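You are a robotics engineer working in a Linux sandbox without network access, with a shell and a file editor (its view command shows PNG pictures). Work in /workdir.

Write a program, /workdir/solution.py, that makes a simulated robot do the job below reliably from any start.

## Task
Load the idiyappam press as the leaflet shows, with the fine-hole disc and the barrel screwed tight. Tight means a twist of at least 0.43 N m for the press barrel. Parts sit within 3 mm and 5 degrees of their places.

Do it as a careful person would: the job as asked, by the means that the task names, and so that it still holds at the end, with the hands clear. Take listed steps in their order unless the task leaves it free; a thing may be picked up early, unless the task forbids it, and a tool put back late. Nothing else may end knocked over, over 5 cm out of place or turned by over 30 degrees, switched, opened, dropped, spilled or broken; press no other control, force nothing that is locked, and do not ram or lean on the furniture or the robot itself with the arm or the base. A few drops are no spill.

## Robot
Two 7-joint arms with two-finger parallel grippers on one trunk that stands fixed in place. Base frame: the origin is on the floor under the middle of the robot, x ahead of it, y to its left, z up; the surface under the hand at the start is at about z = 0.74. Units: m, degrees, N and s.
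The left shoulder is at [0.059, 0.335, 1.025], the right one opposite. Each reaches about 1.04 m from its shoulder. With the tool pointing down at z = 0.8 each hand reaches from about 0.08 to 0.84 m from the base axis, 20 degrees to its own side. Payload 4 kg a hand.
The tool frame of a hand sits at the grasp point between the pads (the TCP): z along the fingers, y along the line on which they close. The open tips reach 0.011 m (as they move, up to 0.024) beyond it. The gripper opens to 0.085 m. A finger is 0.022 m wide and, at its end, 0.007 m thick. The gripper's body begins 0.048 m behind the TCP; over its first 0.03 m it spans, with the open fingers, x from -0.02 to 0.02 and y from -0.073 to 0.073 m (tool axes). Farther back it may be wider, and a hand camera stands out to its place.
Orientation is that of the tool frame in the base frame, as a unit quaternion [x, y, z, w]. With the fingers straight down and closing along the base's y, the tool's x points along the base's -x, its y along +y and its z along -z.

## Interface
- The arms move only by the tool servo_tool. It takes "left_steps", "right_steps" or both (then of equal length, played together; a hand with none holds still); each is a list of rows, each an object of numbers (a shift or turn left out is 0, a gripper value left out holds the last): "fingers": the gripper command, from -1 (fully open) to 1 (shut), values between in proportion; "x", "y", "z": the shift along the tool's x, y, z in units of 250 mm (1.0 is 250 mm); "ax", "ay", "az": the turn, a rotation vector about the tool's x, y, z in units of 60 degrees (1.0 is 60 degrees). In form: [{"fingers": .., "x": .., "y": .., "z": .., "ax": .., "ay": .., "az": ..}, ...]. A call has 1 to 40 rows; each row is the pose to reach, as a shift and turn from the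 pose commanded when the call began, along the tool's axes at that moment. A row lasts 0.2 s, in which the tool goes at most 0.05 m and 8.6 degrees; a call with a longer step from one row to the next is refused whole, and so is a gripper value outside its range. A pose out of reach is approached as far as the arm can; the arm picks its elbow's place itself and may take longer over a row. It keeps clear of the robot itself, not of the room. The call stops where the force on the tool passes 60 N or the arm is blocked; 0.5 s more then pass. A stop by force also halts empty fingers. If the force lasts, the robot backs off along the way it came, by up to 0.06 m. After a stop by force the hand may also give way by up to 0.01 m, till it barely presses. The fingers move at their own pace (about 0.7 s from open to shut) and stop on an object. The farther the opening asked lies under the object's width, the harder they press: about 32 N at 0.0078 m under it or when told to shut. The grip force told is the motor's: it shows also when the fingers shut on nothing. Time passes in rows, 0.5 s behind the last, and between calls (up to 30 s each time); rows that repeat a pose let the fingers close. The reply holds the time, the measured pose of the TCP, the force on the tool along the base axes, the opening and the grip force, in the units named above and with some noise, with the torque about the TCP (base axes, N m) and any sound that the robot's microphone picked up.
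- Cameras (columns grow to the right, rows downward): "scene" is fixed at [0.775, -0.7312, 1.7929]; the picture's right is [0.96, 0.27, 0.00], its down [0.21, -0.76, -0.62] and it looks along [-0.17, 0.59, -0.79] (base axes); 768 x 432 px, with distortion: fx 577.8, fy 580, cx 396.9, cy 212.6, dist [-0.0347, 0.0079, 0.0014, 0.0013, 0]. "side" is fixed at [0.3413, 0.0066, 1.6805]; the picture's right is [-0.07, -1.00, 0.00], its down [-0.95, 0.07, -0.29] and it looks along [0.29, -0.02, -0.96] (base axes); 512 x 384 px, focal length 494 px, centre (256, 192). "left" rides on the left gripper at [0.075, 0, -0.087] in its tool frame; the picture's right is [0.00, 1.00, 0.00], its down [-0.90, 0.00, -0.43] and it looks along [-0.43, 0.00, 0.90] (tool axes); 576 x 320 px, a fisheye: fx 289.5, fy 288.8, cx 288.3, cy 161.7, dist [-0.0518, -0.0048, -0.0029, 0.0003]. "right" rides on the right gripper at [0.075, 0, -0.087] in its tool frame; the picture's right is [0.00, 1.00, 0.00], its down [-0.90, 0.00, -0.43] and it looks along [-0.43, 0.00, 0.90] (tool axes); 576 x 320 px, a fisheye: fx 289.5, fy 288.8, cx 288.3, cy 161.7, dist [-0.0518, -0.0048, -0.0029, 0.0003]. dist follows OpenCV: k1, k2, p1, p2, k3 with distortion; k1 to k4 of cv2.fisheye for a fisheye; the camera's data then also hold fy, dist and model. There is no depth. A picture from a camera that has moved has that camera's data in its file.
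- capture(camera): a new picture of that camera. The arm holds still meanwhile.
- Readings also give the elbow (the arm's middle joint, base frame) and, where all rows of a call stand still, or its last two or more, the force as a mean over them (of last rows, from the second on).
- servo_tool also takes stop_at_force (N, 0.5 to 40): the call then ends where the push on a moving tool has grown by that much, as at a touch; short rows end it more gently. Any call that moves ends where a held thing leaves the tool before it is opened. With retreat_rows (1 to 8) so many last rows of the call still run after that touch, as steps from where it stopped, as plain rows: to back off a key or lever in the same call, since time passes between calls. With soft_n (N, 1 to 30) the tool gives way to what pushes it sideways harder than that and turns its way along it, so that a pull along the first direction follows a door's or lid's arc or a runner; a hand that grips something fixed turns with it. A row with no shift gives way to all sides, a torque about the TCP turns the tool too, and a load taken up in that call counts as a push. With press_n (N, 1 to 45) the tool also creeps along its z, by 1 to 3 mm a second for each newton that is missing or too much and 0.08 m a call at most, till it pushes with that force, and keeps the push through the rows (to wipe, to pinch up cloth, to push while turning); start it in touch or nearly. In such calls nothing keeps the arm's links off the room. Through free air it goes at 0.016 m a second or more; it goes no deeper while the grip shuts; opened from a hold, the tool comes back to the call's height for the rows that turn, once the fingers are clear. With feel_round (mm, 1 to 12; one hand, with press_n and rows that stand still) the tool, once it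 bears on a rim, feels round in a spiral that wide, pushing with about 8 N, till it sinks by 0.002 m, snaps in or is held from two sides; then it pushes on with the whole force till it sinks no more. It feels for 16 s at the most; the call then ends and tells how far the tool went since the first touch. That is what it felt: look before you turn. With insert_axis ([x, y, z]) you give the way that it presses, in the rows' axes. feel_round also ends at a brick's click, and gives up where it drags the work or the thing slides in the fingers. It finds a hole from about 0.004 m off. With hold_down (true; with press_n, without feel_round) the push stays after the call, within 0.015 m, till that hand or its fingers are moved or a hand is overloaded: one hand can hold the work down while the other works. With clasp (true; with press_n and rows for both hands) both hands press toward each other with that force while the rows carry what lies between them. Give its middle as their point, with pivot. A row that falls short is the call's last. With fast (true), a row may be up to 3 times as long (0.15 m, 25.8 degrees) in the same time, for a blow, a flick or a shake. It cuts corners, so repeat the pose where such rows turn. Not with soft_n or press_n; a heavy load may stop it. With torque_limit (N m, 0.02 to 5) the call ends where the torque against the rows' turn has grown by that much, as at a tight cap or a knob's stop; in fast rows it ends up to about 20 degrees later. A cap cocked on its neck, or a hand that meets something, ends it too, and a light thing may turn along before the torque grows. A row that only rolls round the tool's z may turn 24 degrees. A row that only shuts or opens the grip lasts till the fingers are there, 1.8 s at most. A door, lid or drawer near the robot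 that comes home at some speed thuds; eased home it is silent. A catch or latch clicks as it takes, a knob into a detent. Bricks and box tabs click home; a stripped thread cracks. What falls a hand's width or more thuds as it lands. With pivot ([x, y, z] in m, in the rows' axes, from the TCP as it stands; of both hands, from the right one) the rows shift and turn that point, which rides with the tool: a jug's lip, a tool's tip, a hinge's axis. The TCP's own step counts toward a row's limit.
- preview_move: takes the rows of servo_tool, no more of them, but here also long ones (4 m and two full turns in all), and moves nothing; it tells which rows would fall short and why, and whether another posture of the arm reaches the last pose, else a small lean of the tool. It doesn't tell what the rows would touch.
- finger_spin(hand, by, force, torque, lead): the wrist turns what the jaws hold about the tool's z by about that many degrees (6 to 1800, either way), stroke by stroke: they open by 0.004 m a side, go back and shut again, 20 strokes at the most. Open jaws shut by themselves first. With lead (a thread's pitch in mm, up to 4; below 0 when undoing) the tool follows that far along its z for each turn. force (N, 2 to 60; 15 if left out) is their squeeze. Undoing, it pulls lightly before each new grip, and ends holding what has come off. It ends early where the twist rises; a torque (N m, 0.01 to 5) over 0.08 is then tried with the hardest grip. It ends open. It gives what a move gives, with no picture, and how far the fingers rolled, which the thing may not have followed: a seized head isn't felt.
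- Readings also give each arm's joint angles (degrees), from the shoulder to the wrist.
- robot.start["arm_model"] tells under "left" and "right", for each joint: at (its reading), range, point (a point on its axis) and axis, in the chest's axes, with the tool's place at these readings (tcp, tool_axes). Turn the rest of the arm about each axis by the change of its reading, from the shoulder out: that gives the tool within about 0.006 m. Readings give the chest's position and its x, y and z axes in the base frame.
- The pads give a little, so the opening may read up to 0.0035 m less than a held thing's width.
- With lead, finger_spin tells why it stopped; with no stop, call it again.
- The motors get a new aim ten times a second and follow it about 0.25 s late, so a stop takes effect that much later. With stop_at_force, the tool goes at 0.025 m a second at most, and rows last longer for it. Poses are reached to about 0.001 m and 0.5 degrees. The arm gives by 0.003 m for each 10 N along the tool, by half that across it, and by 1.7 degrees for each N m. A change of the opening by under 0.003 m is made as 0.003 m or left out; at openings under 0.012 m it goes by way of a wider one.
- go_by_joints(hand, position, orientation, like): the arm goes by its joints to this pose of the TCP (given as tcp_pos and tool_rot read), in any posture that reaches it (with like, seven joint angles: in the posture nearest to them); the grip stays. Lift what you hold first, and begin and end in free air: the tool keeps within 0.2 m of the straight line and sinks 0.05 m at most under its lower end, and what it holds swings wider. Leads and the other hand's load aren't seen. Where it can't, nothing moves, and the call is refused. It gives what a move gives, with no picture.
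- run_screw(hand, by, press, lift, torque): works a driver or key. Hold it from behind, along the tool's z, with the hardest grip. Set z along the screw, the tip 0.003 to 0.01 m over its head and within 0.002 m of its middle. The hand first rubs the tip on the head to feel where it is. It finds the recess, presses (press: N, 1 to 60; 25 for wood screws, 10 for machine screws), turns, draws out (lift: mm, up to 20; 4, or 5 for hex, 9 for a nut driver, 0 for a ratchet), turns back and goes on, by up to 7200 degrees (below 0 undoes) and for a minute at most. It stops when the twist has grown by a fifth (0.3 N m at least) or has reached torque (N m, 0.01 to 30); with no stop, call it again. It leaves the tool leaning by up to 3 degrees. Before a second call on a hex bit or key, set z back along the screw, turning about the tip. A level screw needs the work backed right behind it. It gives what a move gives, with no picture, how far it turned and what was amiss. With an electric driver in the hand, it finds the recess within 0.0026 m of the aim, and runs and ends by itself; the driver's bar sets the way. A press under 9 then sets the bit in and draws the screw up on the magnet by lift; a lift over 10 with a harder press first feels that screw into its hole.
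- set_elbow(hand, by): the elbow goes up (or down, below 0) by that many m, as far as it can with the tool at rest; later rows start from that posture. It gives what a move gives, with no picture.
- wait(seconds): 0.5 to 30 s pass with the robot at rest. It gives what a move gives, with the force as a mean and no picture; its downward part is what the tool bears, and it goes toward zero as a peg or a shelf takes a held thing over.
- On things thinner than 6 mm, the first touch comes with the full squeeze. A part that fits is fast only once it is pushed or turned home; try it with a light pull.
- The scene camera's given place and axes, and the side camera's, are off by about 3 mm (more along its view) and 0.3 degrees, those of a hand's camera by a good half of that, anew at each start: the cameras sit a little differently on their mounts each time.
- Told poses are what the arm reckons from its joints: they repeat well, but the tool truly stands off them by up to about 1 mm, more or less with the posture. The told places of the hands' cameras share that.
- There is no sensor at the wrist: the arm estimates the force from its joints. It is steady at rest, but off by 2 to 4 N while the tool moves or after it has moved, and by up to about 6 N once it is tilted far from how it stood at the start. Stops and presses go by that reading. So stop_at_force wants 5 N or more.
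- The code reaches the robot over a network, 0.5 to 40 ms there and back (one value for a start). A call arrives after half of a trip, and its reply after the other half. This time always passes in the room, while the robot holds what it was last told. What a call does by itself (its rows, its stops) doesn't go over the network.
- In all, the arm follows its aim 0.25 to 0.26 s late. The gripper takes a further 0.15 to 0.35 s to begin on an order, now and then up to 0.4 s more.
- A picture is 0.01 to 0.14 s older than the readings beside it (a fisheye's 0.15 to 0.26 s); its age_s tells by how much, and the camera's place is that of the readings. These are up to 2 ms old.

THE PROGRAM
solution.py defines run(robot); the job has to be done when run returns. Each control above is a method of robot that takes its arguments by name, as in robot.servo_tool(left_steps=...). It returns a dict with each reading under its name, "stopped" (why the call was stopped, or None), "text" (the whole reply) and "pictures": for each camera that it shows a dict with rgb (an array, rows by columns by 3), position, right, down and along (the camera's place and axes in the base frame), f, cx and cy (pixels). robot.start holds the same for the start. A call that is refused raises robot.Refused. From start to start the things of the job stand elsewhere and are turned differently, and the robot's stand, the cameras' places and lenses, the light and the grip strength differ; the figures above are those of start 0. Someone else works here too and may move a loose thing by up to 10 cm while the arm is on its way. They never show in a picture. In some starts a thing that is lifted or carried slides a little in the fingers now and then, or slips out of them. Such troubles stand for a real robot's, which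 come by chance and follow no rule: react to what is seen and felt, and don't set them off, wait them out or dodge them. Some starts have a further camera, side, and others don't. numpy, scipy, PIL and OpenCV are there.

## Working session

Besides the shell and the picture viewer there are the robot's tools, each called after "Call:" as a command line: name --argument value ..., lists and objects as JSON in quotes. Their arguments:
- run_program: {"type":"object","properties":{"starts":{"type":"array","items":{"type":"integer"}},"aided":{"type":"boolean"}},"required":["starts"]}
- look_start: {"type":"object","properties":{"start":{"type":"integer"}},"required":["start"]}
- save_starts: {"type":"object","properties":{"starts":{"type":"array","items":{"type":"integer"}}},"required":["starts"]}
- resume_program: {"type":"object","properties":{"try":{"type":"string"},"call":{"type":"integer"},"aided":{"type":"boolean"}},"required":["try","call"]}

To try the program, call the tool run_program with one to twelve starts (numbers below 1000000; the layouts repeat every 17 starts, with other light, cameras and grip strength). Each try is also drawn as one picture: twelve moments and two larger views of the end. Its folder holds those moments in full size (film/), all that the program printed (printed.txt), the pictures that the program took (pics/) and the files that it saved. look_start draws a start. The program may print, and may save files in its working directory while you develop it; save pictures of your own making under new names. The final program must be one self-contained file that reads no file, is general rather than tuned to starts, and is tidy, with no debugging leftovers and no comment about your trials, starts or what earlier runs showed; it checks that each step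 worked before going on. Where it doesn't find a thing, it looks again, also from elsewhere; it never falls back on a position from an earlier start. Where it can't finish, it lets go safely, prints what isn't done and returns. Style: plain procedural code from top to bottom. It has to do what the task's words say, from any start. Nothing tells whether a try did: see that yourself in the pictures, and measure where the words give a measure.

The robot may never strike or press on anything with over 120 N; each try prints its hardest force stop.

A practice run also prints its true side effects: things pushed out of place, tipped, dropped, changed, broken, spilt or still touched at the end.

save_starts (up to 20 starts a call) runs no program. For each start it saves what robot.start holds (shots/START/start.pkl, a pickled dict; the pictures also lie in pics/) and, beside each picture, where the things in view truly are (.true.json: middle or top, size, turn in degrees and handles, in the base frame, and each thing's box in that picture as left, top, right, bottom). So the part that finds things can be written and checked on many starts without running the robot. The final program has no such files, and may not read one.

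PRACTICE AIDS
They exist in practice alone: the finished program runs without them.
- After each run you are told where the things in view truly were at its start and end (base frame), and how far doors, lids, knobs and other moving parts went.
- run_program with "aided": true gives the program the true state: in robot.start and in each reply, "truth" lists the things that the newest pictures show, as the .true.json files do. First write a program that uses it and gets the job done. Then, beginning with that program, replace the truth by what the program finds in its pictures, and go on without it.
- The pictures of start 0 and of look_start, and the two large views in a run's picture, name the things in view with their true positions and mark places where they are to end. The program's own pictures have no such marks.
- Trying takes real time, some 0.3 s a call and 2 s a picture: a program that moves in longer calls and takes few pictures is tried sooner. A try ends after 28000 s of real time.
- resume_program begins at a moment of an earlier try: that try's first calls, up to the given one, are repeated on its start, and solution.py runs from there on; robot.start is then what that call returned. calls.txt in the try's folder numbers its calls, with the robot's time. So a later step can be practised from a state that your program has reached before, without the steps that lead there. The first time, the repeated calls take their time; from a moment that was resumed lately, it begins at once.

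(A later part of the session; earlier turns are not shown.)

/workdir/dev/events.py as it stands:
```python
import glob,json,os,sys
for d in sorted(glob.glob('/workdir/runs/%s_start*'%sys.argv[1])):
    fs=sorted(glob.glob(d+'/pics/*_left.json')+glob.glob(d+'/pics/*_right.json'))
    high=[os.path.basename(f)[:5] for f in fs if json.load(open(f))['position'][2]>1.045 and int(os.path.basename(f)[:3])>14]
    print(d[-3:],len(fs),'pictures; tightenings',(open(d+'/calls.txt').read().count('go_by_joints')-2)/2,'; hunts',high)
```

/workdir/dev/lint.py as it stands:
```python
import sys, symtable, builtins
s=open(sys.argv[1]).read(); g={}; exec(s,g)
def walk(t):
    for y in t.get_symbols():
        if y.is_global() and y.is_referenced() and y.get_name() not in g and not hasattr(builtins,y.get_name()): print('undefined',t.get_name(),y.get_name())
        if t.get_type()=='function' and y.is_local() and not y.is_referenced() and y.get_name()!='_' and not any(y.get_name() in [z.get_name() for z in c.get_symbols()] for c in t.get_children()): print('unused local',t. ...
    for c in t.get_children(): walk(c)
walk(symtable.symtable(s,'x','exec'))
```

Call:
run_program --starts '[1125,1126,1127,1128,1129,1130]' --aided true

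```text
start 1125: the program ran to its end; ended at 282 s after 240 calls; force stops 0; side effects: none; picture: runs/084_start1125/film.png
truly, at the start (base frame, m): press ring middle [0.652, -0.071, 0.751], turned -88.0 degrees; fine-hole disc middle [0.593, 0.16, 0.757], turned -88.0 degrees; dough roll middle [0.603, -0.259, 0.77], turned -95.0 degrees; press plunger middle [0.699, -0.308, 0.795], turned -95.0 degrees; press barrel middle [0.698, 0.163, 0.791], turned -88.0 degrees; green tray middle [0.654, -0.304, 0.745], turned -95.0 degrees; star disc middle [0.59, 0.23, 0.757], turned -88.0 degrees; slot disc middle [0.595, 0.09, 0.757], turned -88.0 degrees; blue tray middle [0.648, 0.162, 0.748], turned -88.0 degrees
truly, at the end (base frame, m): press ring middle [0.452, -0.002, 0.751], turned -88.0 degrees; fine-hole disc middle [0.452, -0.002, 0.745], turned -65.0 degrees; dough roll middle [0.603, -0.259, 0.77], turned -95.0 degrees; press plunger middle [0.699, -0.308, 0.795], turned -95.0 degrees; press barrel middle [0.698, 0.163, 0.791], turned -88.0 degrees; star disc middle [0.59, 0.23, 0.757], turned -88.0 degrees; green tray middle [0.654, -0.304, 0.745], turned -95.0 degrees; blue tray middle [0.648, 0.162, 0.748], turned -88.0 degrees; slot disc middle [0.595, 0.09, 0.757], turned -88.0 degrees
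CALIBRATE right False [0. 0. 0.] [0.45  0.    0.751] err [-14.  57.   0.] foot err [-14.  57.
  83.7 call 69 hunt right ring from find<check_camera<moved_during<<lambda>
CALIBRATE right True [0.1 1.4 2. ] [0.4497 0.0014 0.751 ] err [-0.3  0.4  0. ] foot err [-0.3  
CHECKED right [ 0.463 -0.057] -> [('ring', [0.45, 0.001, 0.751], -87.0, 0)]
CALIBRATE left False [0. 0. 0.] [0.45  0.    0.751] err [  6. -61.   0.] foot err [  6. -61.
 175.3 call 150 hunt left ring from find<check_camera<moved_during<<lambda>
CALIBRATE left True [-1.6 -0.8  2. ] [0.452  0.0002 0.751 ] err [-0.   2.2  0. ] foot err [-0.   
CHECKED left [0.441 0.061] -> [('ring', [0.452, -0.002, 0.751], -88.0, 0)]
The press is loaded.
END 282 s, 240 calls, 73 pictures

start 1126: the program ran to its end; ended at 344 s after 289 calls; force stops 0; side effects: none; picture: runs/084_start1126/film.png
truly, at the start (base frame, m): press ring middle [0.645, 0.004, 0.751], turned -89.0 degrees; fine-hole disc middle [0.602, 0.178, 0.757], turned -80.0 degrees; dough roll middle [0.603, -0.19, 0.77], turned -88.0 degrees; press plunger middle [0.704, -0.226, 0.795], turned -88.0 degrees; press barrel middle [0.705, 0.196, 0.791], turned -80.0 degrees; star disc middle [0.59, 0.247, 0.757], turned -80.0 degrees; slot disc middle [0.614, 0.109, 0.757], turned -80.0 degrees; blue tray middle [0.656, 0.187, 0.748], turned -80.0 degrees; green tray middle [0.659, -0.228, 0.745], turned -88.0 degrees
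truly, at the end (base frame, m): press ring middle [0.452, 0.002, 0.751], turned -87.0 degrees; fine-hole disc middle [0.451, 0.002, 0.745], turned -60.0 degrees; dough roll middle [0.603, -0.19, 0.77], turned -88.0 degrees; press plunger middle [0.704, -0.226, 0.795], turned -88.0 degrees; press barrel middle [0.705, 0.196, 0.791], turned -80.0 degrees; star disc middle [0.59, 0.247, 0.757], turned -80.0 degrees; green tray middle [0.659, -0.228, 0.745], turned -88.0 degrees; blue tray middle [0.656, 0.187, 0.748], turned -80.0 degrees; slot disc middle [0.614, 0.109, 0.757], turned -80.0 degrees
!76 r shift_held<carry<set_ring<moved_during stopped in row 4 (right hand): the held thing left the tool; the comma []
LOST 20 ring gap 0.0476 {'centre': [0.451, 0.002, 0.751], 'tilt': 0}
  76.5 call 59 put_down right ring from set_ring<moved_during<<lambda>
!98 l shift_held<carry<set_ring<moved_during stopped in row 4 (left hand): the held thing left the tool; the comman []
LOST 26 ring gap 0.0479 {'centre': [0.479, 0.006, 0.751], 'tilt': 0}
  98.2 call 79 put_down left ring from set_ring<moved_during<<lambda>
CALIBRATE right False [0. 0. 0.] [0.45  0.    0.751] err [-70. -16.   0.] foot err [-70. -16.
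 138.6 call 116 hunt right ring from find<check_camera<moved_during<<lambda>
CALIBRATE right True [-1.   0.6  5.6] [0.4528 0.0012 0.751 ] err [0.8 0.2 0. ] foot err [0.8 0.2] 
CHECKED right [0.518 0.015] -> [('ring', [0.452, 0.001, 0.751], -87.0, 0)]
CALIBRATE left False [0. 0. 0.] [0.45  0.    0.751] err [-49. -46.   0.] foot err [-49. -46.
 237.0 call 198 hunt left ring from find<check_camera<moved_during<<lambda>
CALIBRATE left True [-0.9 -0.3 -0.4] [0.4515 0.0006 0.751 ] err [-0.5 -1.4  0. ] foot err [-0.5 -
CHECKED left [0.497 0.044] -> [('ring', [0.452, 0.002, 0.751], -87.0, 0)]
The press is loaded.
END 344 s, 289 calls, 89 pictures

start 1127: the program ran to its end; ended at 311 s after 249 calls; force stops 0; side effects: none; picture: runs/084_start1127/film.png
truly, at the start (base frame, m): press ring middle [0.645, 0.0, 0.751], turned -82.0 degrees; fine-hole disc middle [0.596, 0.191, 0.757], turned -76.0 degrees; dough roll middle [0.612, -0.196, 0.77], turned -88.0 degrees; press plunger middle [0.714, -0.232, 0.795], turned -88.0 degrees; press barrel middle [0.698, 0.216, 0.791], turned -76.0 degrees; star disc middle [0.579, 0.259, 0.757], turned -76.0 degrees; slot disc middle [0.613, 0.123, 0.757], turned -76.0 degrees; blue tray middle [0.649, 0.204, 0.748], turned -76.0 degrees; green tray middle [0.669, -0.234, 0.745], turned -88.0 degrees
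truly, at the end (base frame, m): press ring middle [0.449, 0.0, 0.751], turned -82.0 degrees; fine-hole disc middle [0.449, -0.001, 0.745], turned -63.0 degrees; dough roll middle [0.612, -0.196, 0.77], turned -88.0 degrees; press plunger middle [0.714, -0.232, 0.795], turned -88.0 degrees; press barrel middle [0.698, 0.216, 0.791], turned -76.0 degrees; star disc middle [0.579, 0.259, 0.757], turned -76.0 degrees; blue tray middle [0.649, 0.204, 0.748], turned -76.0 degrees; green tray middle [0.669, -0.234, 0.745], turned -88.0 degrees; slot disc middle [0.613, 0.123, 0.757], turned -76.0 degrees
CALIBRATE right False [0. 0. 0.] [0.45  0.    0.751] err [-56.  -2.   0.] foot err [-56.  -2.
  90.9 call 71 hunt right ring from find<check_camera<moved_during<<lambda>
CALIBRATE right True [-0.8 -1.5  4.5] [ 0.449  -0.0013  0.751 ] err [0.  0.7 0. ] foot err [0.  0.
CHECKED right [0.507 0.004] -> [('ring', [0.449, -0.002, 0.751], -82.0, 0)]
CALIBRATE left False [0. 0. 0.] [0.45  0.    0.751] err [21. 62.  0.] foot err [21. 62.] yaw
 193.3 call 155 hunt left ring from find<check_camera<moved_during<<lambda>
CALIBRATE left True [ 1.6 -1.3 -1.3] [ 0.4506 -0.0001  0.751 ] err [ 1.6 -0.1  0. ] foot err [ 1.
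CHECKED left [ 0.429 -0.062] -> [('ring', [0.449, 0.0, 0.751], -82.0, 0)]
The press is loaded.
END 311 s, 249 calls, 74 pictures

start 1128: the program ran to its end; ended at 332 s after 278 calls; force stops 0; side effects: none; picture: runs/084_start1128/film.png
truly, at the start (base frame, m): press ring middle [0.711, -0.038, 0.751], turned -109.0 degrees; fine-hole disc middle [0.65, 0.216, 0.757], turned -105.0 degrees; dough roll middle [0.667, -0.18, 0.77], turned -93.0 degrees; press plunger middle [0.765, -0.226, 0.795], turned -93.0 degrees; press barrel middle [0.751, 0.189, 0.791], turned -105.0 degrees; slot disc middle [0.631, 0.148, 0.757], turned -105.0 degrees; green tray middle [0.72, -0.224, 0.745], turned -93.0 degrees; star disc middle [0.668, 0.284, 0.757], turned -105.0 degrees; blue tray middle [0.703, 0.202, 0.748], turned -105.0 degrees
truly, at the end (base frame, m): press ring middle [0.45, -0.001, 0.751], turned -108.0 degrees; fine-hole disc middle [0.45, -0.001, 0.745], turned -63.0 degrees; dough roll middle [0.667, -0.18, 0.77], turned -93.0 degrees; press plunger middle [0.765, -0.226, 0.795], turned -93.0 degrees; press barrel middle [0.751, 0.189, 0.791], turned -105.0 degrees; star disc middle [0.668, 0.284, 0.757], turned -105.0 degrees; slot disc middle [0.631, 0.148, 0.757], turned -105.0 degrees; blue tray middle [0.703, 0.202, 0.748], turned -105.0 degrees; green tray middle [0.72, -0.224, 0.745], turned -93.0 degrees
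CALIBRATE right False [0. 0. 0.] [0.45  0.    0.751] err [-36.  55.   0.] foot err [-36.  55.
  95.9 call 77 hunt right ring from find<check_camera<moved_during<<lambda>
!126 r shift_held<carry<set_ring<check_camera stopped in row 5 (right hand): the held thing left the tool; the comma []
LOST 31 ring gap 0.0376 {'centre': [0.485, -0.055, 0.751], 'tilt': 0}
 125.6 call 102 put_down right ring from set_ring<check_camera<moved_during<<lambda>
CALIBRATE right True [1.6 0.9 0.7] [0.449  0.0019 0.751 ] err [0.  0.9 0. ] foot err [0.  0.9] 
CHECKED right [ 0.482 -0.055] -> [('ring', [0.449, 0.001, 0.751], -109.0, 0)]
CALIBRATE left False [0. 0. 0.] [0.45  0.    0.751] err [-68.  13.   0.] foot err [-68.  13.
 205.1 call 176 hunt left ring from find<check_camera<moved_during<<lambda>
CALIBRATE left True [-1.4 -0.3  2.4] [ 0.4489 -0.0005  0.751 ] err [-1.1  0.5  0. ] foot err [-1.
CHECKED left [ 0.515 -0.014] -> [('ring', [0.45, -0.001, 0.751], -109.0, 0)]
The press is loaded.
END 332 s, 278 calls, 83 pictures

start 1129: the program ran to its end; ended at 329 s after 262 calls; force stops 0; side effects: none; picture: runs/084_start1129/film.png
truly, at the start (base frame, m): press ring middle [0.577, -0.037, 0.751], turned -115.0 degrees; fine-hole disc middle [0.556, 0.187, 0.757], turned -87.0 degrees; dough roll middle [0.564, -0.188, 0.77], turned -100.0 degrees; press plunger middle [0.656, -0.244, 0.795], turned -100.0 degrees; press barrel middle [0.66, 0.192, 0.791], turned -87.0 degrees; slot disc middle [0.559, 0.117, 0.757], turned -87.0 degrees; star disc middle [0.552, 0.257, 0.757], turned -87.0 degrees; blue tray middle [0.611, 0.19, 0.748], turned -87.0 degrees; green tray middle [0.612, -0.237, 0.745], turned -100.0 degrees
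truly, at the end (base frame, m): press ring middle [0.449, -0.001, 0.751], turned -114.0 degrees; fine-hole disc middle [0.45, -0.001, 0.745], turned -58.0 degrees; dough roll middle [0.564, -0.188, 0.77], turned -100.0 degrees; press plunger middle [0.656, -0.244, 0.795], turned -100.0 degrees; press barrel middle [0.66, 0.192, 0.791], turned -87.0 degrees; star disc middle [0.552, 0.257, 0.757], turned -87.0 degrees; green tray middle [0.612, -0.237, 0.745], turned -100.0 degrees; blue tray middle [0.611, 0.19, 0.748], turned -87.0 degrees; slot disc middle [0.559, 0.117, 0.757], turned -87.0 degrees
CALIBRATE right False [0. 0. 0.] [0.45  0.    0.751] err [-21. -76.   0.] foot err [-21. -76.
  92.4 call 71 hunt right ring from find<check_camera<moved_during<<lambda>
CALIBRATE right True [ 2.   0.6 -0.2] [0.4495 0.0022 0.751 ] err [-0.5  1.2  0. ] foot err [-0.5  
CHECKED right [0.472 0.074] -> [('ring', [0.45, 0.001, 0.751], -115.0, 0)]
CALIBRATE left False [0. 0. 0.] [0.45  0.    0.751] err [-35.  54.   0.] foot err [-35.  54.
 195.7 call 156 hunt left ring from find<check_camera<moved_during<<lambda>
 229.7 call 176 hunt right ring from pick<set_ring<check_camera<moved_during
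CALIBRATE left True [-1.   1.1  1.8] [ 0.4492 -0.      0.751 ] err [0.2 1.  0. ] foot err [0.2 1.
CHECKED left [ 0.485 -0.055] -> [('ring', [0.449, -0.001, 0.751], -114.0, 0)]
The press is loaded.
END 329 s, 262 calls, 78 pictures

start 1130: the program ran to its end; ended at 292 s after 242 calls; force stops 0; side effects: none; picture: runs/084_start1130/film.png
truly, at the start (base frame, m): press ring middle [0.66, -0.072, 0.751], turned -95.0 degrees; fine-hole disc middle [0.59, 0.14, 0.757], turned -97.0 degrees; dough roll middle [0.603, -0.249, 0.77], turned -91.0 degrees; press plunger middle [0.702, -0.29, 0.795], turned -91.0 degrees; press barrel middle [0.694, 0.128, 0.791], turned -97.0 degrees; star disc middle [0.598, 0.21, 0.757], turned -97.0 degrees; slot disc middle [0.581, 0.071, 0.757], turned -97.0 degrees; blue tray middle [0.644, 0.134, 0.748], turned -97.0 degrees; green tray middle [0.657, -0.29, 0.745], turned -91.0 degrees
truly, at the end (base frame, m): press ring middle [0.446, -0.003, 0.751], turned -94.0 degrees; fine-hole disc middle [0.446, -0.002, 0.745], turned -66.0 degrees; dough roll middle [0.603, -0.249, 0.77], turned -91.0 degrees; press plunger middle [0.702, -0.29, 0.795], turned -91.0 degrees; press barrel middle [0.694, 0.128, 0.791], turned -97.0 degrees; star disc middle [0.598, 0.21, 0.757], turned -97.0 degrees; green tray middle [0.657, -0.29, 0.745], turned -91.0 degrees; slot disc middle [0.581, 0.071, 0.757], turned -97.0 degrees; blue tray middle [0.644, 0.134, 0.748], turned -97.0 degrees
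CALIBRATE right False [0. 0. 0.] [0.45  0.    0.751] err [-56.  14.   0.] foot err [-56.  14.
  93.0 call 71 hunt right ring from find<check_camera<moved_during<<lambda>
CALIBRATE right True [ 1.8 -0.3  1.3] [0.4493 0.0019 0.751 ] err [ 0.3 -0.1  0. ] foot err [ 0.3 -
CHECKED right [ 0.51 -0.01] -> [('ring', [0.449, 0.002, 0.751], -94.0, 0)]
CALIBRATE left False [0. 0. 0.] [0.45  0.    0.751] err [-32. -40.   0.] foot err [-32. -40.
 182.6 call 151 hunt left ring from find<check_camera<moved_during<<lambda>
CALIBRATE left True [ 3.7  0.3 -2.2] [ 0.4466 -0.0023  0.751 ] err [0.6 0.7 0. ] foot err [0.6 0.
CHECKED left [0.486 0.042] -> [('ring', [0.446, -0.003, 0.751], -94.0, 0)]
The press is loaded.
END 292 s, 242 calls, 73 pictures
```

```bash
cd /workdir; cp dev/final_082.py solution.py
```

```text
(no output)
```

```bash
cd /workdir/dev/src; cat motion.py vision.py job.py > /workdir/dev/final_085.py; cp job.py job_085.py; cd /workdir; python dev/lint.py dev/final_085.py | grep -v "unused local"; grep -n -i "truth\|open(\|pickle\|start [0-9]\|trial\|debug\|imwrite\|TODO" dev/final_085.py; awk 'length>135' dev/final_085.py; cat dev/src/vision.py
```

```text
# ---------------------------------------------------------------- outlines in pictures

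TABLE = 0.74
UP = np.array([0.0, 0.0, 1.0])
# Radii and heights about each part's middle; the press is the barrel with the ring on its foot.
SHAPE = {
    'ring': dict(height=0.022, top=(0.0283, 0.0108), side=0.0284, foot=(0.0283, -0.0096), bore=0.0254),
    'disc': dict(height=0.002, top=(0.0246, 0.001), side=0.0245, foot=(0.0242, -0.001)),
    'barrel': dict(height=0.095, top=(0.0256, 0.0475), side=0.025, foot=(0.0252, -0.045), bore=0.0225, handle=0.034, tip=0.0738),
    'dough': dict(height=0.052, top=(0.0178, 0.024), side=0.0182, foot=(0.0178, -0.022)),
    'plunger': dict(height=0.102, top=(0.0214, 0.051), side=0.0207, foot=(0.0205, -0.0503), handle=0.0399, tip=0.0715),
}
SHAPE['press'] = dict(SHAPE['barrel'], foot=(0.0283, -0.054))
HIDDEN, SHARP, FAINT = 0, 1, 2
GOLD, WHITE, LIGHT, CLEAR = 0, 1, 2, 3


def unit(v):
    return v / (np.linalg.norm(v, axis=-1, keepdims=True) + 1e-12)


def turned(yaw):
    return Rotation.from_rotvec(np.multiply.outer(yaw, UP), degrees=True).as_matrix()


def circle(radius, z, count):
    angle = np.arange(count) * 2 * np.pi / count
    return np.stack([radius * np.cos(angle), radius * np.sin(angle), z + 0 * angle], -1)


def project(picture, points):
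    """The column and row at which the fisheye shows these points."""
    x, y, z = np.moveaxis((points - picture['position']) @ picture['axes'], -1, 0)
    radius = np.hypot(x, y) + 1e-12
    angle = np.arctan2(radius, z)
    scale = angle * np.polyval(np.r_[picture['dist'][::-1], 1.0], angle ** 2) / radius
    return picture['f'] * x * scale + picture['cx'] - 0.5, picture['fy'] * y * scale + picture['cy'] - 0.5


def colours_at(picture, points):
    u, v = (w.reshape(-1, w.shape[-1]).astype(np.float32) for w in project(picture, points))
    rows = [cv2.remap(picture['colours'], u[i:i + 30000], v[i:i + 30000], cv2.INTER_LINEAR,
                      borderMode=cv2.BORDER_REPLICATE) for i in range(0, len(u), 30000)]
    return np.concatenate(rows).reshape(points.shape[:-1] + (4,))


def prepare(picture, table_colour, tool, gap):
    """Add to the picture how golden, white and light each pixel is beside the table, and whether it is clear of the fingers."""
    log = np.log(cv2.GaussianBlur(picture['rgb'] * (128 / table_colour), (0, 0), 0.7) + 15)
    red, green, blue = np.moveaxis(log, -1, 0)
    clear = np.zeros(red.shape, np.uint8)
    cv2.circle(clear, (int(picture['cx']), int(picture['cy'])), 280, 1, -1)
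    clear[:2] = clear[-2:] = 0
    tip = tip_length(gap)
    for side in (-1, 1):
        for x, y, z in (((-0.011, 0.011), (0.0, 0.009), (-0.05, 0.0)), ((-0.018, 0.018), (0.002, 0.04), (-0.09, -0.047))):
            box = np.array([[a, side * (gap / 2 + b), tip + c] for a in x for b in y for c in z])
            corners = np.stack(project(picture, tool[:3] + box @ axes_of(tool).T), -1)
            cv2.fillConvexPoly(clear, cv2.convexHull(corners.round().astype(np.int32)), 0)
    white = 2 * (red + blue) - 4 * green - 2 * np.maximum(np.abs(red - blue) - 0.2, 0)
    glare = np.clip((cv2.GaussianBlur(picture['rgb'][..., :2].min(-1).astype(float), (0, 0), 0.7) - 225) / 20, 0, 1)
    gold = red - blue + glare * np.maximum(0.7 - red + blue, 0)
    picture['colours'] = np.dstack([gold, np.maximum(1.6 * white, -0.7), log.mean(-1), clear]).astype(np.float32)
    return picture


def end_edge(radius, z, side, eye, count=48):
    """The rim of a cylinder's end, as points, tangents, outward directions and the kind of edge that the eye sees."""
    radial = circle(1.0, 0.0, count)
    faces_seen = (eye @ radial.T > radius) * 1 + (side * (eye[..., 2:] - z) > 0)
    return [radius * radial + z * UP, np.cross(UP, radial), radial + side * UP, faces_seen]


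def side_edges(radius, low, high, eye, count, kind):
    """The two lines at which a cylinder's side passes out of the eye's sight."""
    distance = np.hypot(eye[..., :1], eye[..., 1:2])
    spread = np.arccos(np.minimum(1, radius / distance)) * np.repeat([-1, 1], count)
    angle = np.arctan2(eye[..., 1:2], eye[..., :1]) + spread
    radial = np.stack([np.cos(angle), np.sin(angle), 0 * angle], -1)
    heights = np.tile(np.linspace(low, high, count + 2)[1:-1], 2)
    return [radius * radial + heights[:, None] * UP, UP, radial, np.where(spread != 0, kind, HIDDEN)]


def outline(part, centre, axes, eye, handles=True):
    """The part's edges as the eye sees them: points, directions across them, kinds and distances."""
    shape = SHAPE[part]
    local_eye = np.einsum('...j,...jk->...k', eye - centre, axes)
    mirror = 'handle' in shape
    top, foot = end_edge(*shape['top'], 1, local_eye), end_edge(*shape['foot'], -1, local_eye)
    if mirror:
        top[3] = np.minimum(top[3], SHARP)
    if part == 'plunger':
        foot[3] = np.where(foot[3], FAINT, HIDDEN)
    edges = [top, foot, side_edges(shape['side'], shape['foot'][1], shape['top'][1], local_eye,
                                   int(shape['height'] / 0.0061), FAINT if mirror else SHARP)]
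    if 'bore' in shape:
        edges.append(end_edge(shape['bore'], shape['top'][1], 1, local_eye)[:3] + [np.full(48, FAINT)])
    if mirror and handles:
        for side in (-1, 1):
            frame, root = np.array([[0.0, side, 0], [0, 0, 1], [side, 0, 0]]), shape['handle'] * UP
            handle_eye = (local_eye - root) @ frame.T
            for points, tangent, outward, kind in (side_edges(0.0059, 0.04, 0.069, handle_eye, 10, SHARP),
                                                   end_edge(0.004, shape['tip'], 1, handle_eye, 20)):
                edges.append([points @ frame + root, tangent @ frame, outward @ frame, kind * (kind == SHARP)])
    sizes = [local_eye.shape[:-1] + edge[3].shape[-1:] for edge in edges]
    points, tangent, outward = (np.concatenate([np.broadcast_to(edge[i], size + (3,)) for edge, size in zip(edges, sizes)], -2)
                                @ np.swapaxes(axes, -1, -2) for i in range(3))
    kind = np.concatenate([np.broadcast_to(edge[3], size) for edge, size in zip(edges, sizes)], -1)
    points = points + centre[..., None, :]
    across = unit(np.cross(tangent, points - eye))
    across *= np.sign(np.sum(across * outward, -1, keepdims=True))
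    return points, across, kind, np.linalg.norm(points - eye, axis=-1)


def tint(part):
    return WHITE if part == 'dough' else GOLD


def match(pictures, part, centres, axes, handles=True):
    """How well the part's outline at each of these places agrees with the pictures, 1 at best."""
    total, seen = 0.0, 0.0
    for picture in pictures:
        points, across, kind, distance = outline(part, centres, axes, picture['position'], handles)
        step = across * np.maximum(2.2 * distance / picture['f'], 0.0025 if part == 'dough' else 0.001)[..., None]
        inside, outside = colours_at(picture, points - step), colours_at(picture, points + step)
        share = (kind == SHARP) * (outside[..., CLEAR] > 0.5) / np.sum(kind == SHARP, -1, keepdims=True)
        contrast = np.clip((inside - outside)[..., tint(part)] / 0.4, -0.5, 1)
        total = total + np.sum(share * contrast, -1) * face_fits(picture, part, centres, axes)
        seen = seen + np.sum(share, -1)
    return total / np.maximum(seen, min(1.5, 0.7 * len(pictures)))


def face_fits(picture, part, centres, axes):
    """Tell the barrel's dark mouth from the plunger's bright top."""
    if part not in ('barrel', 'plunger') or np.min(axes[..., 2, 2]) < 0.7:
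        return 1.0
    radius, z = SHAPE[part]['top']
    middle, rim = (np.median(colours_at(picture, centres[..., None, :] + circle(r, z, 12) @ np.swapaxes(axes, -1, -2))[..., LIGHT], -1)
                   for r in (0.4 * radius, 0.94 * radius))
    hollow = np.clip((rim - middle - 0.1) / 0.3, 0, 1)
    return 1 - 0.4 * (hollow if part == 'plunger' else 1 - hollow)


def fine_holes(picture, centre, axes):
    """How strongly small dark dots show all round the face of a disc."""
    points = np.array([circle(radius, 0.001, 120) for radius in np.linspace(0.008, 0.017, 19)])
    values = colours_at(picture, centre + points @ axes.T)
    dots = cv2.morphologyEx(values[..., LIGHT].copy(), cv2.MORPH_BLACKHAT, np.ones((9, 13), np.uint8)) * values[..., CLEAR]
    distance = np.linalg.norm(centre - picture['position'])
    return np.sort(dots.reshape(19, 8, 15).max((0, 2)))[2] * (distance / 0.2) ** 2


def search(pictures, part, stances, around, reach, step=0.003):
    """Likely places of the part within reach of a point, the best first."""
    offsets = np.stack(np.meshgrid(*[np.arange(-reach, reach, step)] * 2), -1).reshape(-1, 2)
    places = around[:2] + offsets[np.linalg.norm(offsets, axis=1) < reach]
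    places = places[(places[:, 0] > 0.3) & (places[:, 0] < 0.88)]
    radius, top = SHAPE[part]['top']
    spins = turned(np.arange(0, 180, 3) if 'handle' in SHAPE[part] else np.zeros(1))
    found = []
    for z, axes in stances:
        grid = np.c_[places, np.full(len(places), z)]
        rim = grid[:, None] + circle(0.9 * radius, top - 0.001, 12) @ axes.T
        likely = np.zeros(len(grid), bool)
        for picture in pictures:
            values = colours_at(picture, rim)
            likely |= np.sum((values[..., tint(part)] > 0.3) & (values[..., CLEAR] > 0.5), 1) >= 7
        grid = grid[likely]
        score = match(pictures, part, grid, axes, handles=False) if len(grid) else np.zeros(1)
        for _ in range(6):
            if score.max() < 0.3:
                break
            centre = grid[score.argmax()]
            score[np.linalg.norm(grid - centre, axis=1) < 0.012] = 0
            level = np.array([way for way in axes @ spins if abs(way[2, 0]) < 0.5])
            scores = match(pictures, part, np.tile(centre, (len(level), 1)), level)
            found.append((scores.max(), centre, level[scores.argmax()]))
    return sorted(found, key=lambda item: -item[0])


def slack(shift, turn=(0, 0, 0), frame=np.eye(3)):
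    """How far a fit may shift (m) and turn (degrees) a part along and about the axes of the frame."""
    return np.kron(np.eye(2), frame) * np.r_[shift, turn]


def fit(pictures, part, centre, axes, freedom, widths=(5, 4, 3, 2, 1.5, 1.2, 1.2)):
    """Shift and turn the part until its outline lies on the edges in the pictures."""
    offsets = np.arange(-12, 12.1, 0.5)
    places = (offsets[1:] + offsets[:-1]) / 2
    start_centre, start_axes, amounts = centre, axes, np.zeros(6)
    for width in np.maximum(widths, 4 if part == 'dough' else 0):
        stiffness, pull = np.eye(6), -amounts
        for picture in pictures:
            points, across, kind, distance = outline(part, centre, axes, picture['position'])
            pixel = distance[:, None] / picture['f']
            values = colours_at(picture, points[:, None] + (across * pixel)[:, None] * offsets[:, None])
            steps = 2 * (values[:, :-1] - values[:, 1:])
            colour = np.where(kind[:, None] == SHARP, np.maximum(steps[..., tint(part)], 0), 0.5 * steps[..., tint(part)])
            near = (colour ** 2 + 0.5 * steps[..., LIGHT] ** 2) * np.exp(-0.5 * (places / width) ** 2)
            found = near @ places / (near.sum(1) + 1e-9)
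            weight = near.max(1) / (near.max(1) + 0.08 ** 2) / (1 + (2 * found / width) ** 2)
            weight *= np.choose(kind, [0, 1, 0.5]) * values[:, len(offsets) // 2, CLEAR]
            lever = np.hstack([across, np.radians(np.cross(points - centre, across))]) / pixel @ freedom
            stiffness = stiffness + (lever.T * weight) @ lever
            pull = pull + (lever.T * weight) @ found
        amounts = amounts + np.linalg.solve(stiffness, pull)
        centre = start_centre + freedom[:3] @ amounts
        axes = Rotation.from_rotvec(freedom[3:] @ amounts, degrees=True).as_matrix() @ start_axes
    return centre, axes
```

```bash
cd /workdir; cp dev/final_085.py solution.py; python -c "exec(open('solution.py').read())"
```

```text
(no output)
```

Call:
run_program --starts '[284,285,286,287,288,289,290,291,292,293,294,295]'

```text
start 284: the program ran to its end; ended at 515 s after 377 calls; force stops 0; side effects: none; picture: runs/085_start284/film.png
truly, at the start (base frame, m): press ring middle [0.665, -0.065, 0.751], turned -92.0 degrees; fine-hole disc middle [0.602, 0.174, 0.757], turned -103.0 degrees; dough roll middle [0.582, -0.245, 0.77], turned -74.0 degrees; press plunger middle [0.689, -0.255, 0.795], turned -74.0 degrees; press barrel middle [0.705, 0.151, 0.791], turned -103.0 degrees; slot disc middle [0.587, 0.106, 0.757], turned -103.0 degrees; green tray middle [0.646, -0.268, 0.745], turned -74.0 degrees; star disc middle [0.618, 0.243, 0.757], turned -103.0 degrees; blue tray middle [0.656, 0.162, 0.748], turned -103.0 degrees
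truly, at the end (base frame, m): press ring middle [0.46, -0.011, 0.751], turned 137.0 degrees; fine-hole disc middle [0.46, -0.012, 0.745], turned 166.0 degrees; dough roll middle [0.461, -0.011, 0.772], turned -75.0 degrees; press plunger middle [0.46, -0.012, 0.849], turned -53.0 degrees; press barrel middle [0.46, -0.011, 0.794], turned 126.0 degrees; star disc middle [0.618, 0.243, 0.757], turned -103.0 degrees; green tray middle [0.646, -0.268, 0.745], turned -74.0 degrees; slot disc middle [0.587, 0.106, 0.757], turned -103.0 degrees; blue tray middle [0.656, 0.162, 0.748], turned -103.0 degrees
The barrel is tight, at a twist of 0.86 N m.
The press is loaded.

start 285: the program ran to its end; ended at 517 s after 376 calls; force stops 0; side effects: none; picture: runs/085_start285/film.png
truly, at the start (base frame, m): press ring middle [0.633, -0.03, 0.751], turned -75.0 degrees; fine-hole disc middle [0.604, 0.21, 0.757], turned -94.0 degrees; dough roll middle [0.607, -0.187, 0.77], turned -99.0 degrees; press plunger middle [0.699, -0.242, 0.795], turned -99.0 degrees; press barrel middle [0.709, 0.202, 0.791], turned -94.0 degrees; slot disc middle [0.599, 0.14, 0.757], turned -94.0 degrees; star disc middle [0.61, 0.28, 0.757], turned -94.0 degrees; blue tray middle [0.659, 0.206, 0.748], turned -94.0 degrees; green tray middle [0.655, -0.235, 0.745], turned -99.0 degrees
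truly, at the end (base frame, m): press ring middle [0.457, -0.001, 0.751], turned 156.0 degrees; fine-hole disc middle [0.456, -0.001, 0.745], turned 168.0 degrees; dough roll middle [0.457, -0.001, 0.772], turned -94.0 degrees; press plunger middle [0.458, -0.001, 0.849], turned -52.0 degrees; press barrel middle [0.457, -0.001, 0.794], turned 128.0 degrees; slot disc middle [0.599, 0.14, 0.757], turned -94.0 degrees; green tray middle [0.655, -0.235, 0.745], turned -99.0 degrees; blue tray middle [0.659, 0.206, 0.748], turned -94.0 degrees
The barrel is tight, at a twist of 0.87 N m.
The press is loaded.

start 286: the program ran to its end; ended at 537 s after 371 calls; force stops 0; side effects: none; picture: runs/085_start286/film.png
truly, at the start (base frame, m): press ring middle [0.694, 0.087, 0.751], turned -105.0 degrees; fine-hole disc middle [0.645, 0.326, 0.757], turned -97.0 degrees; dough roll middle [0.65, -0.096, 0.77], turned -81.0 degrees; press plunger middle [0.756, -0.12, 0.795], turned -81.0 degrees; press barrel middle [0.749, 0.312, 0.791], turned -97.0 degrees; star disc middle [0.654, 0.395, 0.757], turned -97.0 degrees; slot disc middle [0.636, 0.256, 0.757], turned -97.0 degrees; blue tray middle [0.7, 0.319, 0.748], turned -97.0 degrees; green tray middle [0.711, -0.127, 0.745], turned -81.0 degrees
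truly, at the end (base frame, m): press ring middle [0.456, -0.002, 0.751], turned 128.0 degrees; fine-hole disc middle [0.456, -0.002, 0.745], turned 174.0 degrees; dough roll middle [0.456, 0.001, 0.772], turned -73.0 degrees; press plunger middle [0.455, -0.001, 0.849], turned -47.0 degrees; press barrel middle [0.456, -0.002, 0.794], turned 132.0 degrees; slot disc middle [0.636, 0.256, 0.757], turned -97.0 degrees; star disc middle [0.654, 0.395, 0.757], turned -97.0 degrees; blue tray middle [0.7, 0.319, 0.748], turned -97.0 degrees; green tray middle [0.711, -0.127, 0.745], turned -81.0 degrees
The barrel is tight, at a twist of 0.95 N m.
The press is loaded.

start 287: the program ran to its end; ended at 562 s after 398 calls; force stops 0; side effects: none; picture: runs/085_start287/film.png
truly, at the start (base frame, m): press ring middle [0.684, 0.081, 0.751], turned -100.0 degrees; fine-hole disc middle [0.645, 0.327, 0.757], turned -95.0 degrees; dough roll middle [0.642, -0.075, 0.77], turned -87.0 degrees; press plunger middle [0.744, -0.109, 0.795], turned -87.0 degrees; press barrel middle [0.749, 0.318, 0.791], turned -95.0 degrees; star disc middle [0.651, 0.396, 0.757], turned -95.0 degrees; slot disc middle [0.639, 0.257, 0.757], turned -95.0 degrees; blue tray middle [0.699, 0.322, 0.748], turned -95.0 degrees; green tray middle [0.699, -0.112, 0.745], turned -87.0 degrees
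truly, at the end (base frame, m): press ring middle [0.467, -0.009, 0.751], turned 135.0 degrees; fine-hole disc middle [0.467, -0.009, 0.745], turned 170.0 degrees; dough roll middle [0.468, -0.007, 0.772], turned -93.0 degrees; press plunger middle [0.468, -0.008, 0.849], turned -51.0 degrees; press barrel middle [0.467, -0.009, 0.794], turned 128.0 degrees; slot disc middle [0.639, 0.257, 0.757], turned -95.0 degrees; star disc middle [0.651, 0.396, 0.757], turned -95.0 degrees; blue tray middle [0.7, 0.322, 0.748], turned -95.0 degrees; green tray middle [0.699, -0.112, 0.745], turned -87.0 degrees
The barrel is tight, at a twist of 0.95 N m.
The press is loaded.

start 288: the program ran to its end; ended at 507 s after 361 calls; force stops 0; side effects: none; picture: runs/085_start288/film.png
truly, at the start (base frame, m): press ring middle [0.568, 0.011, 0.751], turned -83.0 degrees; fine-hole disc middle [0.552, 0.23, 0.757], turned -87.0 degrees; dough roll middle [0.564, -0.14, 0.77], turned -93.0 degrees; press plunger middle [0.661, -0.186, 0.795], turned -93.0 degrees; press barrel middle [0.657, 0.236, 0.791], turned -87.0 degrees; slot disc middle [0.556, 0.16, 0.757], turned -87.0 degrees; star disc middle [0.549, 0.3, 0.757], turned -87.0 degrees; blue tray middle [0.607, 0.233, 0.748], turned -87.0 degrees; green tray middle [0.617, -0.183, 0.745], turned -93.0 degrees; leaflet middle [0.854, 0.028, 0.873], turned -92.0 degrees
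truly, at the end (base frame, m): press ring middle [0.45, -0.001, 0.751], turned 148.0 degrees; fine-hole disc middle [0.45, -0.002, 0.745], turned 168.0 degrees; dough roll middle [0.449, -0.001, 0.772], turned -93.0 degrees; press plunger middle [0.449, -0.002, 0.849], turned -51.0 degrees; press barrel middle [0.45, -0.001, 0.794], turned 128.0 degrees; star disc middle [0.549, 0.3, 0.757], turned -87.0 degrees; slot disc middle [0.556, 0.16, 0.757], turned -87.0 degrees; blue tray middle [0.607, 0.233, 0.748], turned -87.0 degrees; green tray middle [0.617, -0.183, 0.745], turned -93.0 degrees
The barrel is tight, at a twist of 0.96 N m.
The press is loaded.

start 289: the program ran to its end; ended at 594 s after 421 calls; force stops 0; side effects: none; picture: runs/085_start289/film.png
truly, at the start (base frame, m): press ring middle [0.661, 0.002, 0.751], turned -84.0 degrees; fine-hole disc middle [0.603, 0.219, 0.757], turned -95.0 degrees; dough roll middle [0.621, -0.192, 0.77], turned -91.0 degrees; press plunger middle [0.72, -0.233, 0.795], turned -91.0 degrees; press barrel middle [0.707, 0.21, 0.791], turned -95.0 degrees; slot disc middle [0.597, 0.149, 0.757], turned -95.0 degrees; star disc middle [0.609, 0.289, 0.757], turned -95.0 degrees; blue tray middle [0.658, 0.214, 0.748], turned -95.0 degrees; green tray middle [0.675, -0.233, 0.745], turned -91.0 degrees
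truly, at the end (base frame, m): press ring middle [0.454, -0.013, 0.751], turned 137.0 degrees; fine-hole disc middle [0.455, -0.013, 0.745], turned 155.0 degrees; dough roll middle [0.454, -0.012, 0.772], turned -92.0 degrees; press plunger middle [0.454, -0.014, 0.849], turned -57.0 degrees; press barrel middle [0.454, -0.013, 0.794], turned 122.0 degrees; star disc middle [0.609, 0.289, 0.757], turned -95.0 degrees; slot disc middle [0.597, 0.149, 0.757], turned -95.0 degrees; blue tray middle [0.658, 0.214, 0.748], turned -95.0 degrees; green tray middle [0.675, -0.233, 0.745], turned -91.0 degrees
The barrel is tight, at a twist of 0.86 N m.
The press is loaded.

start 290: the program ran to its end; ended at 592 s after 421 calls; force stops 0; side effects: none; picture: runs/085_start290/film.png
truly, at the start (base frame, m): press ring middle [0.598, -0.039, 0.751], turned -112.0 degrees; fine-hole disc middle [0.551, 0.213, 0.757], turned -95.0 degrees; dough roll middle [0.561, -0.189, 0.77], turned -102.0 degrees; press plunger middle [0.65, -0.248, 0.795], turned -102.0 degrees; press barrel middle [0.656, 0.203, 0.791], turned -95.0 degrees; slot disc middle [0.545, 0.143, 0.757], turned -95.0 degrees; green tray middle [0.606, -0.239, 0.745], turned -102.0 degrees; star disc middle [0.557, 0.282, 0.757], turned -95.0 degrees; blue tray middle [0.606, 0.208, 0.748], turned -95.0 degrees
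truly, at the end (base frame, m): press ring middle [0.47, -0.007, 0.751], turned 114.0 degrees; fine-hole disc middle [0.469, -0.007, 0.745], turned 160.0 degrees; dough roll middle [0.469, -0.007, 0.772], turned -102.0 degrees; press plunger middle [0.469, -0.007, 0.849], turned -57.0 degrees; press barrel middle [0.47, -0.007, 0.794], turned 122.0 degrees; star disc middle [0.558, 0.282, 0.757], turned -95.0 degrees; slot disc middle [0.545, 0.143, 0.757], turned -95.0 degrees; green tray middle [0.606, -0.239, 0.745], turned -102.0 degrees; blue tray middle [0.606, 0.207, 0.748], turned -95.0 degrees
The barrel is tight, at a twist of 0.94 N m.
The press is loaded.

start 291: the program ran to its end; ended at 512 s after 365 calls; force stops 0; side effects: none; picture: runs/085_start291/film.png
truly, at the start (base frame, m): press ring middle [0.597, 0.052, 0.751], turned -105.0 degrees; fine-hole disc middle [0.566, 0.242, 0.757], turned -91.0 degrees; dough roll middle [0.559, -0.142, 0.77], turned -92.0 degrees; press plunger middle [0.657, -0.186, 0.795], turned -92.0 degrees; press barrel middle [0.671, 0.24, 0.791], turned -91.0 degrees; green tray middle [0.612, -0.184, 0.745], turned -92.0 degrees; star disc middle [0.567, 0.312, 0.757], turned -91.0 degrees; slot disc middle [0.564, 0.172, 0.757], turned -91.0 degrees; blue tray middle [0.621, 0.241, 0.748], turned -91.0 degrees; leaflet middle [0.866, 0.045, 0.873], turned -94.0 degrees
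truly, at the end (base frame, m): press ring middle [0.462, -0.004, 0.751], turned 114.0 degrees; fine-hole disc middle [0.462, -0.004, 0.745], turned 158.0 degrees; dough roll middle [0.463, -0.004, 0.772], turned -93.0 degrees; press plunger middle [0.462, -0.003, 0.849], turned -62.0 degrees; press barrel middle [0.462, -0.004, 0.794], turned 117.0 degrees; star disc middle [0.567, 0.312, 0.757], turned -91.0 degrees; slot disc middle [0.564, 0.172, 0.757], turned -91.0 degrees; blue tray middle [0.621, 0.241, 0.748], turned -91.0 degrees; green tray middle [0.612, -0.184, 0.745], turned -92.0 degrees
The barrel is tight, at a twist of 0.66 N m.
The press is loaded.

start 292: the program ran to its end; ended at 524 s after 378 calls; force stops 0; side effects: none; picture: runs/085_start292/film.png
truly, at the start (base frame, m): press ring middle [0.652, -0.071, 0.751], turned -88.0 degrees; fine-hole disc middle [0.593, 0.16, 0.757], turned -88.0 degrees; dough roll middle [0.603, -0.259, 0.77], turned -95.0 degrees; press plunger middle [0.699, -0.308, 0.795], turned -95.0 degrees; press barrel middle [0.698, 0.163, 0.791], turned -88.0 degrees; slot disc middle [0.595, 0.09, 0.757], turned -88.0 degrees; star disc middle [0.59, 0.23, 0.757], turned -88.0 degrees; blue tray middle [0.648, 0.162, 0.748], turned -88.0 degrees; green tray middle [0.654, -0.304, 0.745], turned -95.0 degrees
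truly, at the end (base frame, m): press ring middle [0.455, -0.002, 0.751], turned 136.0 degrees; fine-hole disc middle [0.454, -0.002, 0.745], turned 161.0 degrees; dough roll middle [0.455, -0.001, 0.772], turned -93.0 degrees; press plunger middle [0.455, -0.002, 0.849], turned -60.0 degrees; press barrel middle [0.455, -0.002, 0.794], turned 119.0 degrees; star disc middle [0.59, 0.23, 0.757], turned -88.0 degrees; green tray middle [0.654, -0.304, 0.745], turned -95.0 degrees; blue tray middle [0.648, 0.162, 0.748], turned -88.0 degrees; slot disc middle [0.595, 0.09, 0.757], turned -88.0 degrees
The barrel is tight, at a twist of 0.97 N m.
The press is loaded.

start 293: the program ran to its end; ended at 523 s after 376 calls; force stops 0; side effects: none; picture: runs/085_start293/film.png
truly, at the start (base frame, m): press ring middle [0.645, 0.004, 0.751], turned -89.0 degrees; fine-hole disc middle [0.602, 0.178, 0.757], turned -80.0 degrees; dough roll middle [0.603, -0.19, 0.77], turned -88.0 degrees; press plunger middle [0.704, -0.226, 0.795], turned -88.0 degrees; press barrel middle [0.705, 0.196, 0.791], turned -80.0 degrees; green tray middle [0.659, -0.228, 0.745], turned -88.0 degrees; slot disc middle [0.614, 0.109, 0.757], turned -80.0 degrees; star disc middle [0.59, 0.247, 0.757], turned -80.0 degrees; blue tray middle [0.656, 0.187, 0.748], turned -80.0 degrees
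truly, at the end (base frame, m): press ring middle [0.463, -0.002, 0.751], turned 135.0 degrees; fine-hole disc middle [0.463, -0.003, 0.745], turned 161.0 degrees; dough roll middle [0.463, -0.002, 0.772], turned -95.0 degrees; press plunger middle [0.463, -0.002, 0.849], turned -59.0 degrees; press barrel middle [0.463, -0.002, 0.794], turned 120.0 degrees; star disc middle [0.59, 0.247, 0.757], turned -80.0 degrees; green tray middle [0.659, -0.228, 0.745], turned -88.0 degrees; blue tray middle [0.656, 0.187, 0.748], turned -80.0 degrees; slot disc middle [0.614, 0.109, 0.757], turned -80.0 degrees
The barrel is tight, at a twist of 0.89 N m.
The press is loaded.

start 294: the program ran to its end; ended at 641 s after 468 calls; force stops 0; side effects: none; picture: runs/085_start294/film.png
truly, at the start (base frame, m): press ring middle [0.645, 0.0, 0.751], turned -82.0 degrees; fine-hole disc middle [0.596, 0.191, 0.757], turned -76.0 degrees; dough roll middle [0.612, -0.196, 0.77], turned -88.0 degrees; press plunger middle [0.714, -0.232, 0.795], turned -88.0 degrees; press barrel middle [0.698, 0.216, 0.791], turned -76.0 degrees; star disc middle [0.579, 0.259, 0.757], turned -76.0 degrees; green tray middle [0.669, -0.234, 0.745], turned -88.0 degrees; slot disc middle [0.613, 0.123, 0.757], turned -76.0 degrees; blue tray middle [0.649, 0.204, 0.748], turned -76.0 degrees
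truly, at the end (base frame, m): press ring middle [0.457, -0.001, 0.751], turned 136.0 degrees; fine-hole disc middle [0.456, -0.001, 0.745], turned -116.0 degrees; dough roll middle [0.456, -0.002, 0.772], turned -97.0 degrees; press plunger middle [0.457, -0.001, 0.849], turned -62.0 degrees; press barrel middle [0.457, -0.001, 0.794], turned 116.0 degrees; star disc middle [0.579, 0.256, 0.757], turned -75.0 degrees; blue tray middle [0.65, 0.203, 0.748], turned -75.0 degrees; green tray middle [0.669, -0.234, 0.745], turned -88.0 degrees; slot disc middle [0.615, 0.121, 0.757], turned -75.0 degrees
The barrel is tight, at a twist of 0.68 N m.
The press is loaded.

start 295: the program ran to its end; ended at 531 s after 383 calls; force stops 0; side effects: none; picture: runs/085_start295/film.png
truly, at the start (base frame, m): press ring middle [0.711, -0.038, 0.751], turned -109.0 degrees; fine-hole disc middle [0.649, 0.216, 0.757], turned -105.0 degrees; dough roll middle [0.668, -0.18, 0.77], turned -93.0 degrees; press plunger middle [0.765, -0.226, 0.795], turned -93.0 degrees; press barrel middle [0.751, 0.189, 0.791], turned -105.0 degrees; slot disc middle [0.631, 0.149, 0.757], turned -105.0 degrees; star disc middle [0.668, 0.284, 0.757], turned -105.0 degrees; blue tray middle [0.703, 0.202, 0.748], turned -105.0 degrees; green tray middle [0.72, -0.223, 0.745], turned -93.0 degrees
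truly, at the end (base frame, m): press ring middle [0.467, -0.014, 0.751], turned 114.0 degrees; fine-hole disc middle [0.466, -0.013, 0.745], turned 84.0 degrees; dough roll middle [0.467, -0.014, 0.772], turned -93.0 degrees; press plunger middle [0.467, -0.014, 0.849], turned -60.0 degrees; press barrel middle [0.467, -0.014, 0.794], turned 119.0 degrees; star disc middle [0.668, 0.284, 0.757], turned -105.0 degrees; slot disc middle [0.631, 0.149, 0.757], turned -105.0 degrees; blue tray middle [0.702, 0.202, 0.748], turned -105.0 degrees; green tray middle [0.72, -0.223, 0.745], turned -93.0 degrees
The barrel is tight, at a twist of 1.00 N m.
The press is loaded.
```

```bash
cd /workdir; python dev/events.py 085
```

```text
284 95 pictures; tightenings 1.0 ; hunts []
285 95 pictures; tightenings 1.0 ; hunts []
286 97 pictures; tightenings 1.0 ; hunts []
287 101 pictures; tightenings 1.0 ; hunts []
288 87 pictures; tightenings 1.0 ; hunts []
289 99 pictures; tightenings 1.0 ; hunts []
290 107 pictures; tightenings 1.0 ; hunts ['169_l', '171_l']
291 88 pictures; tightenings 1.0 ; hunts []
292 95 pictures; tightenings 1.0 ; hunts []
293 91 pictures; tightenings 1.0 ; hunts []
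294 119 pictures; tightenings 1.0 ; hunts ['108_l', '110_l', '133_l', '135_l', '156_l', '159_l', '463_r', '465_r']
295 98 pictures; tightenings 1.0 ; hunts []
```

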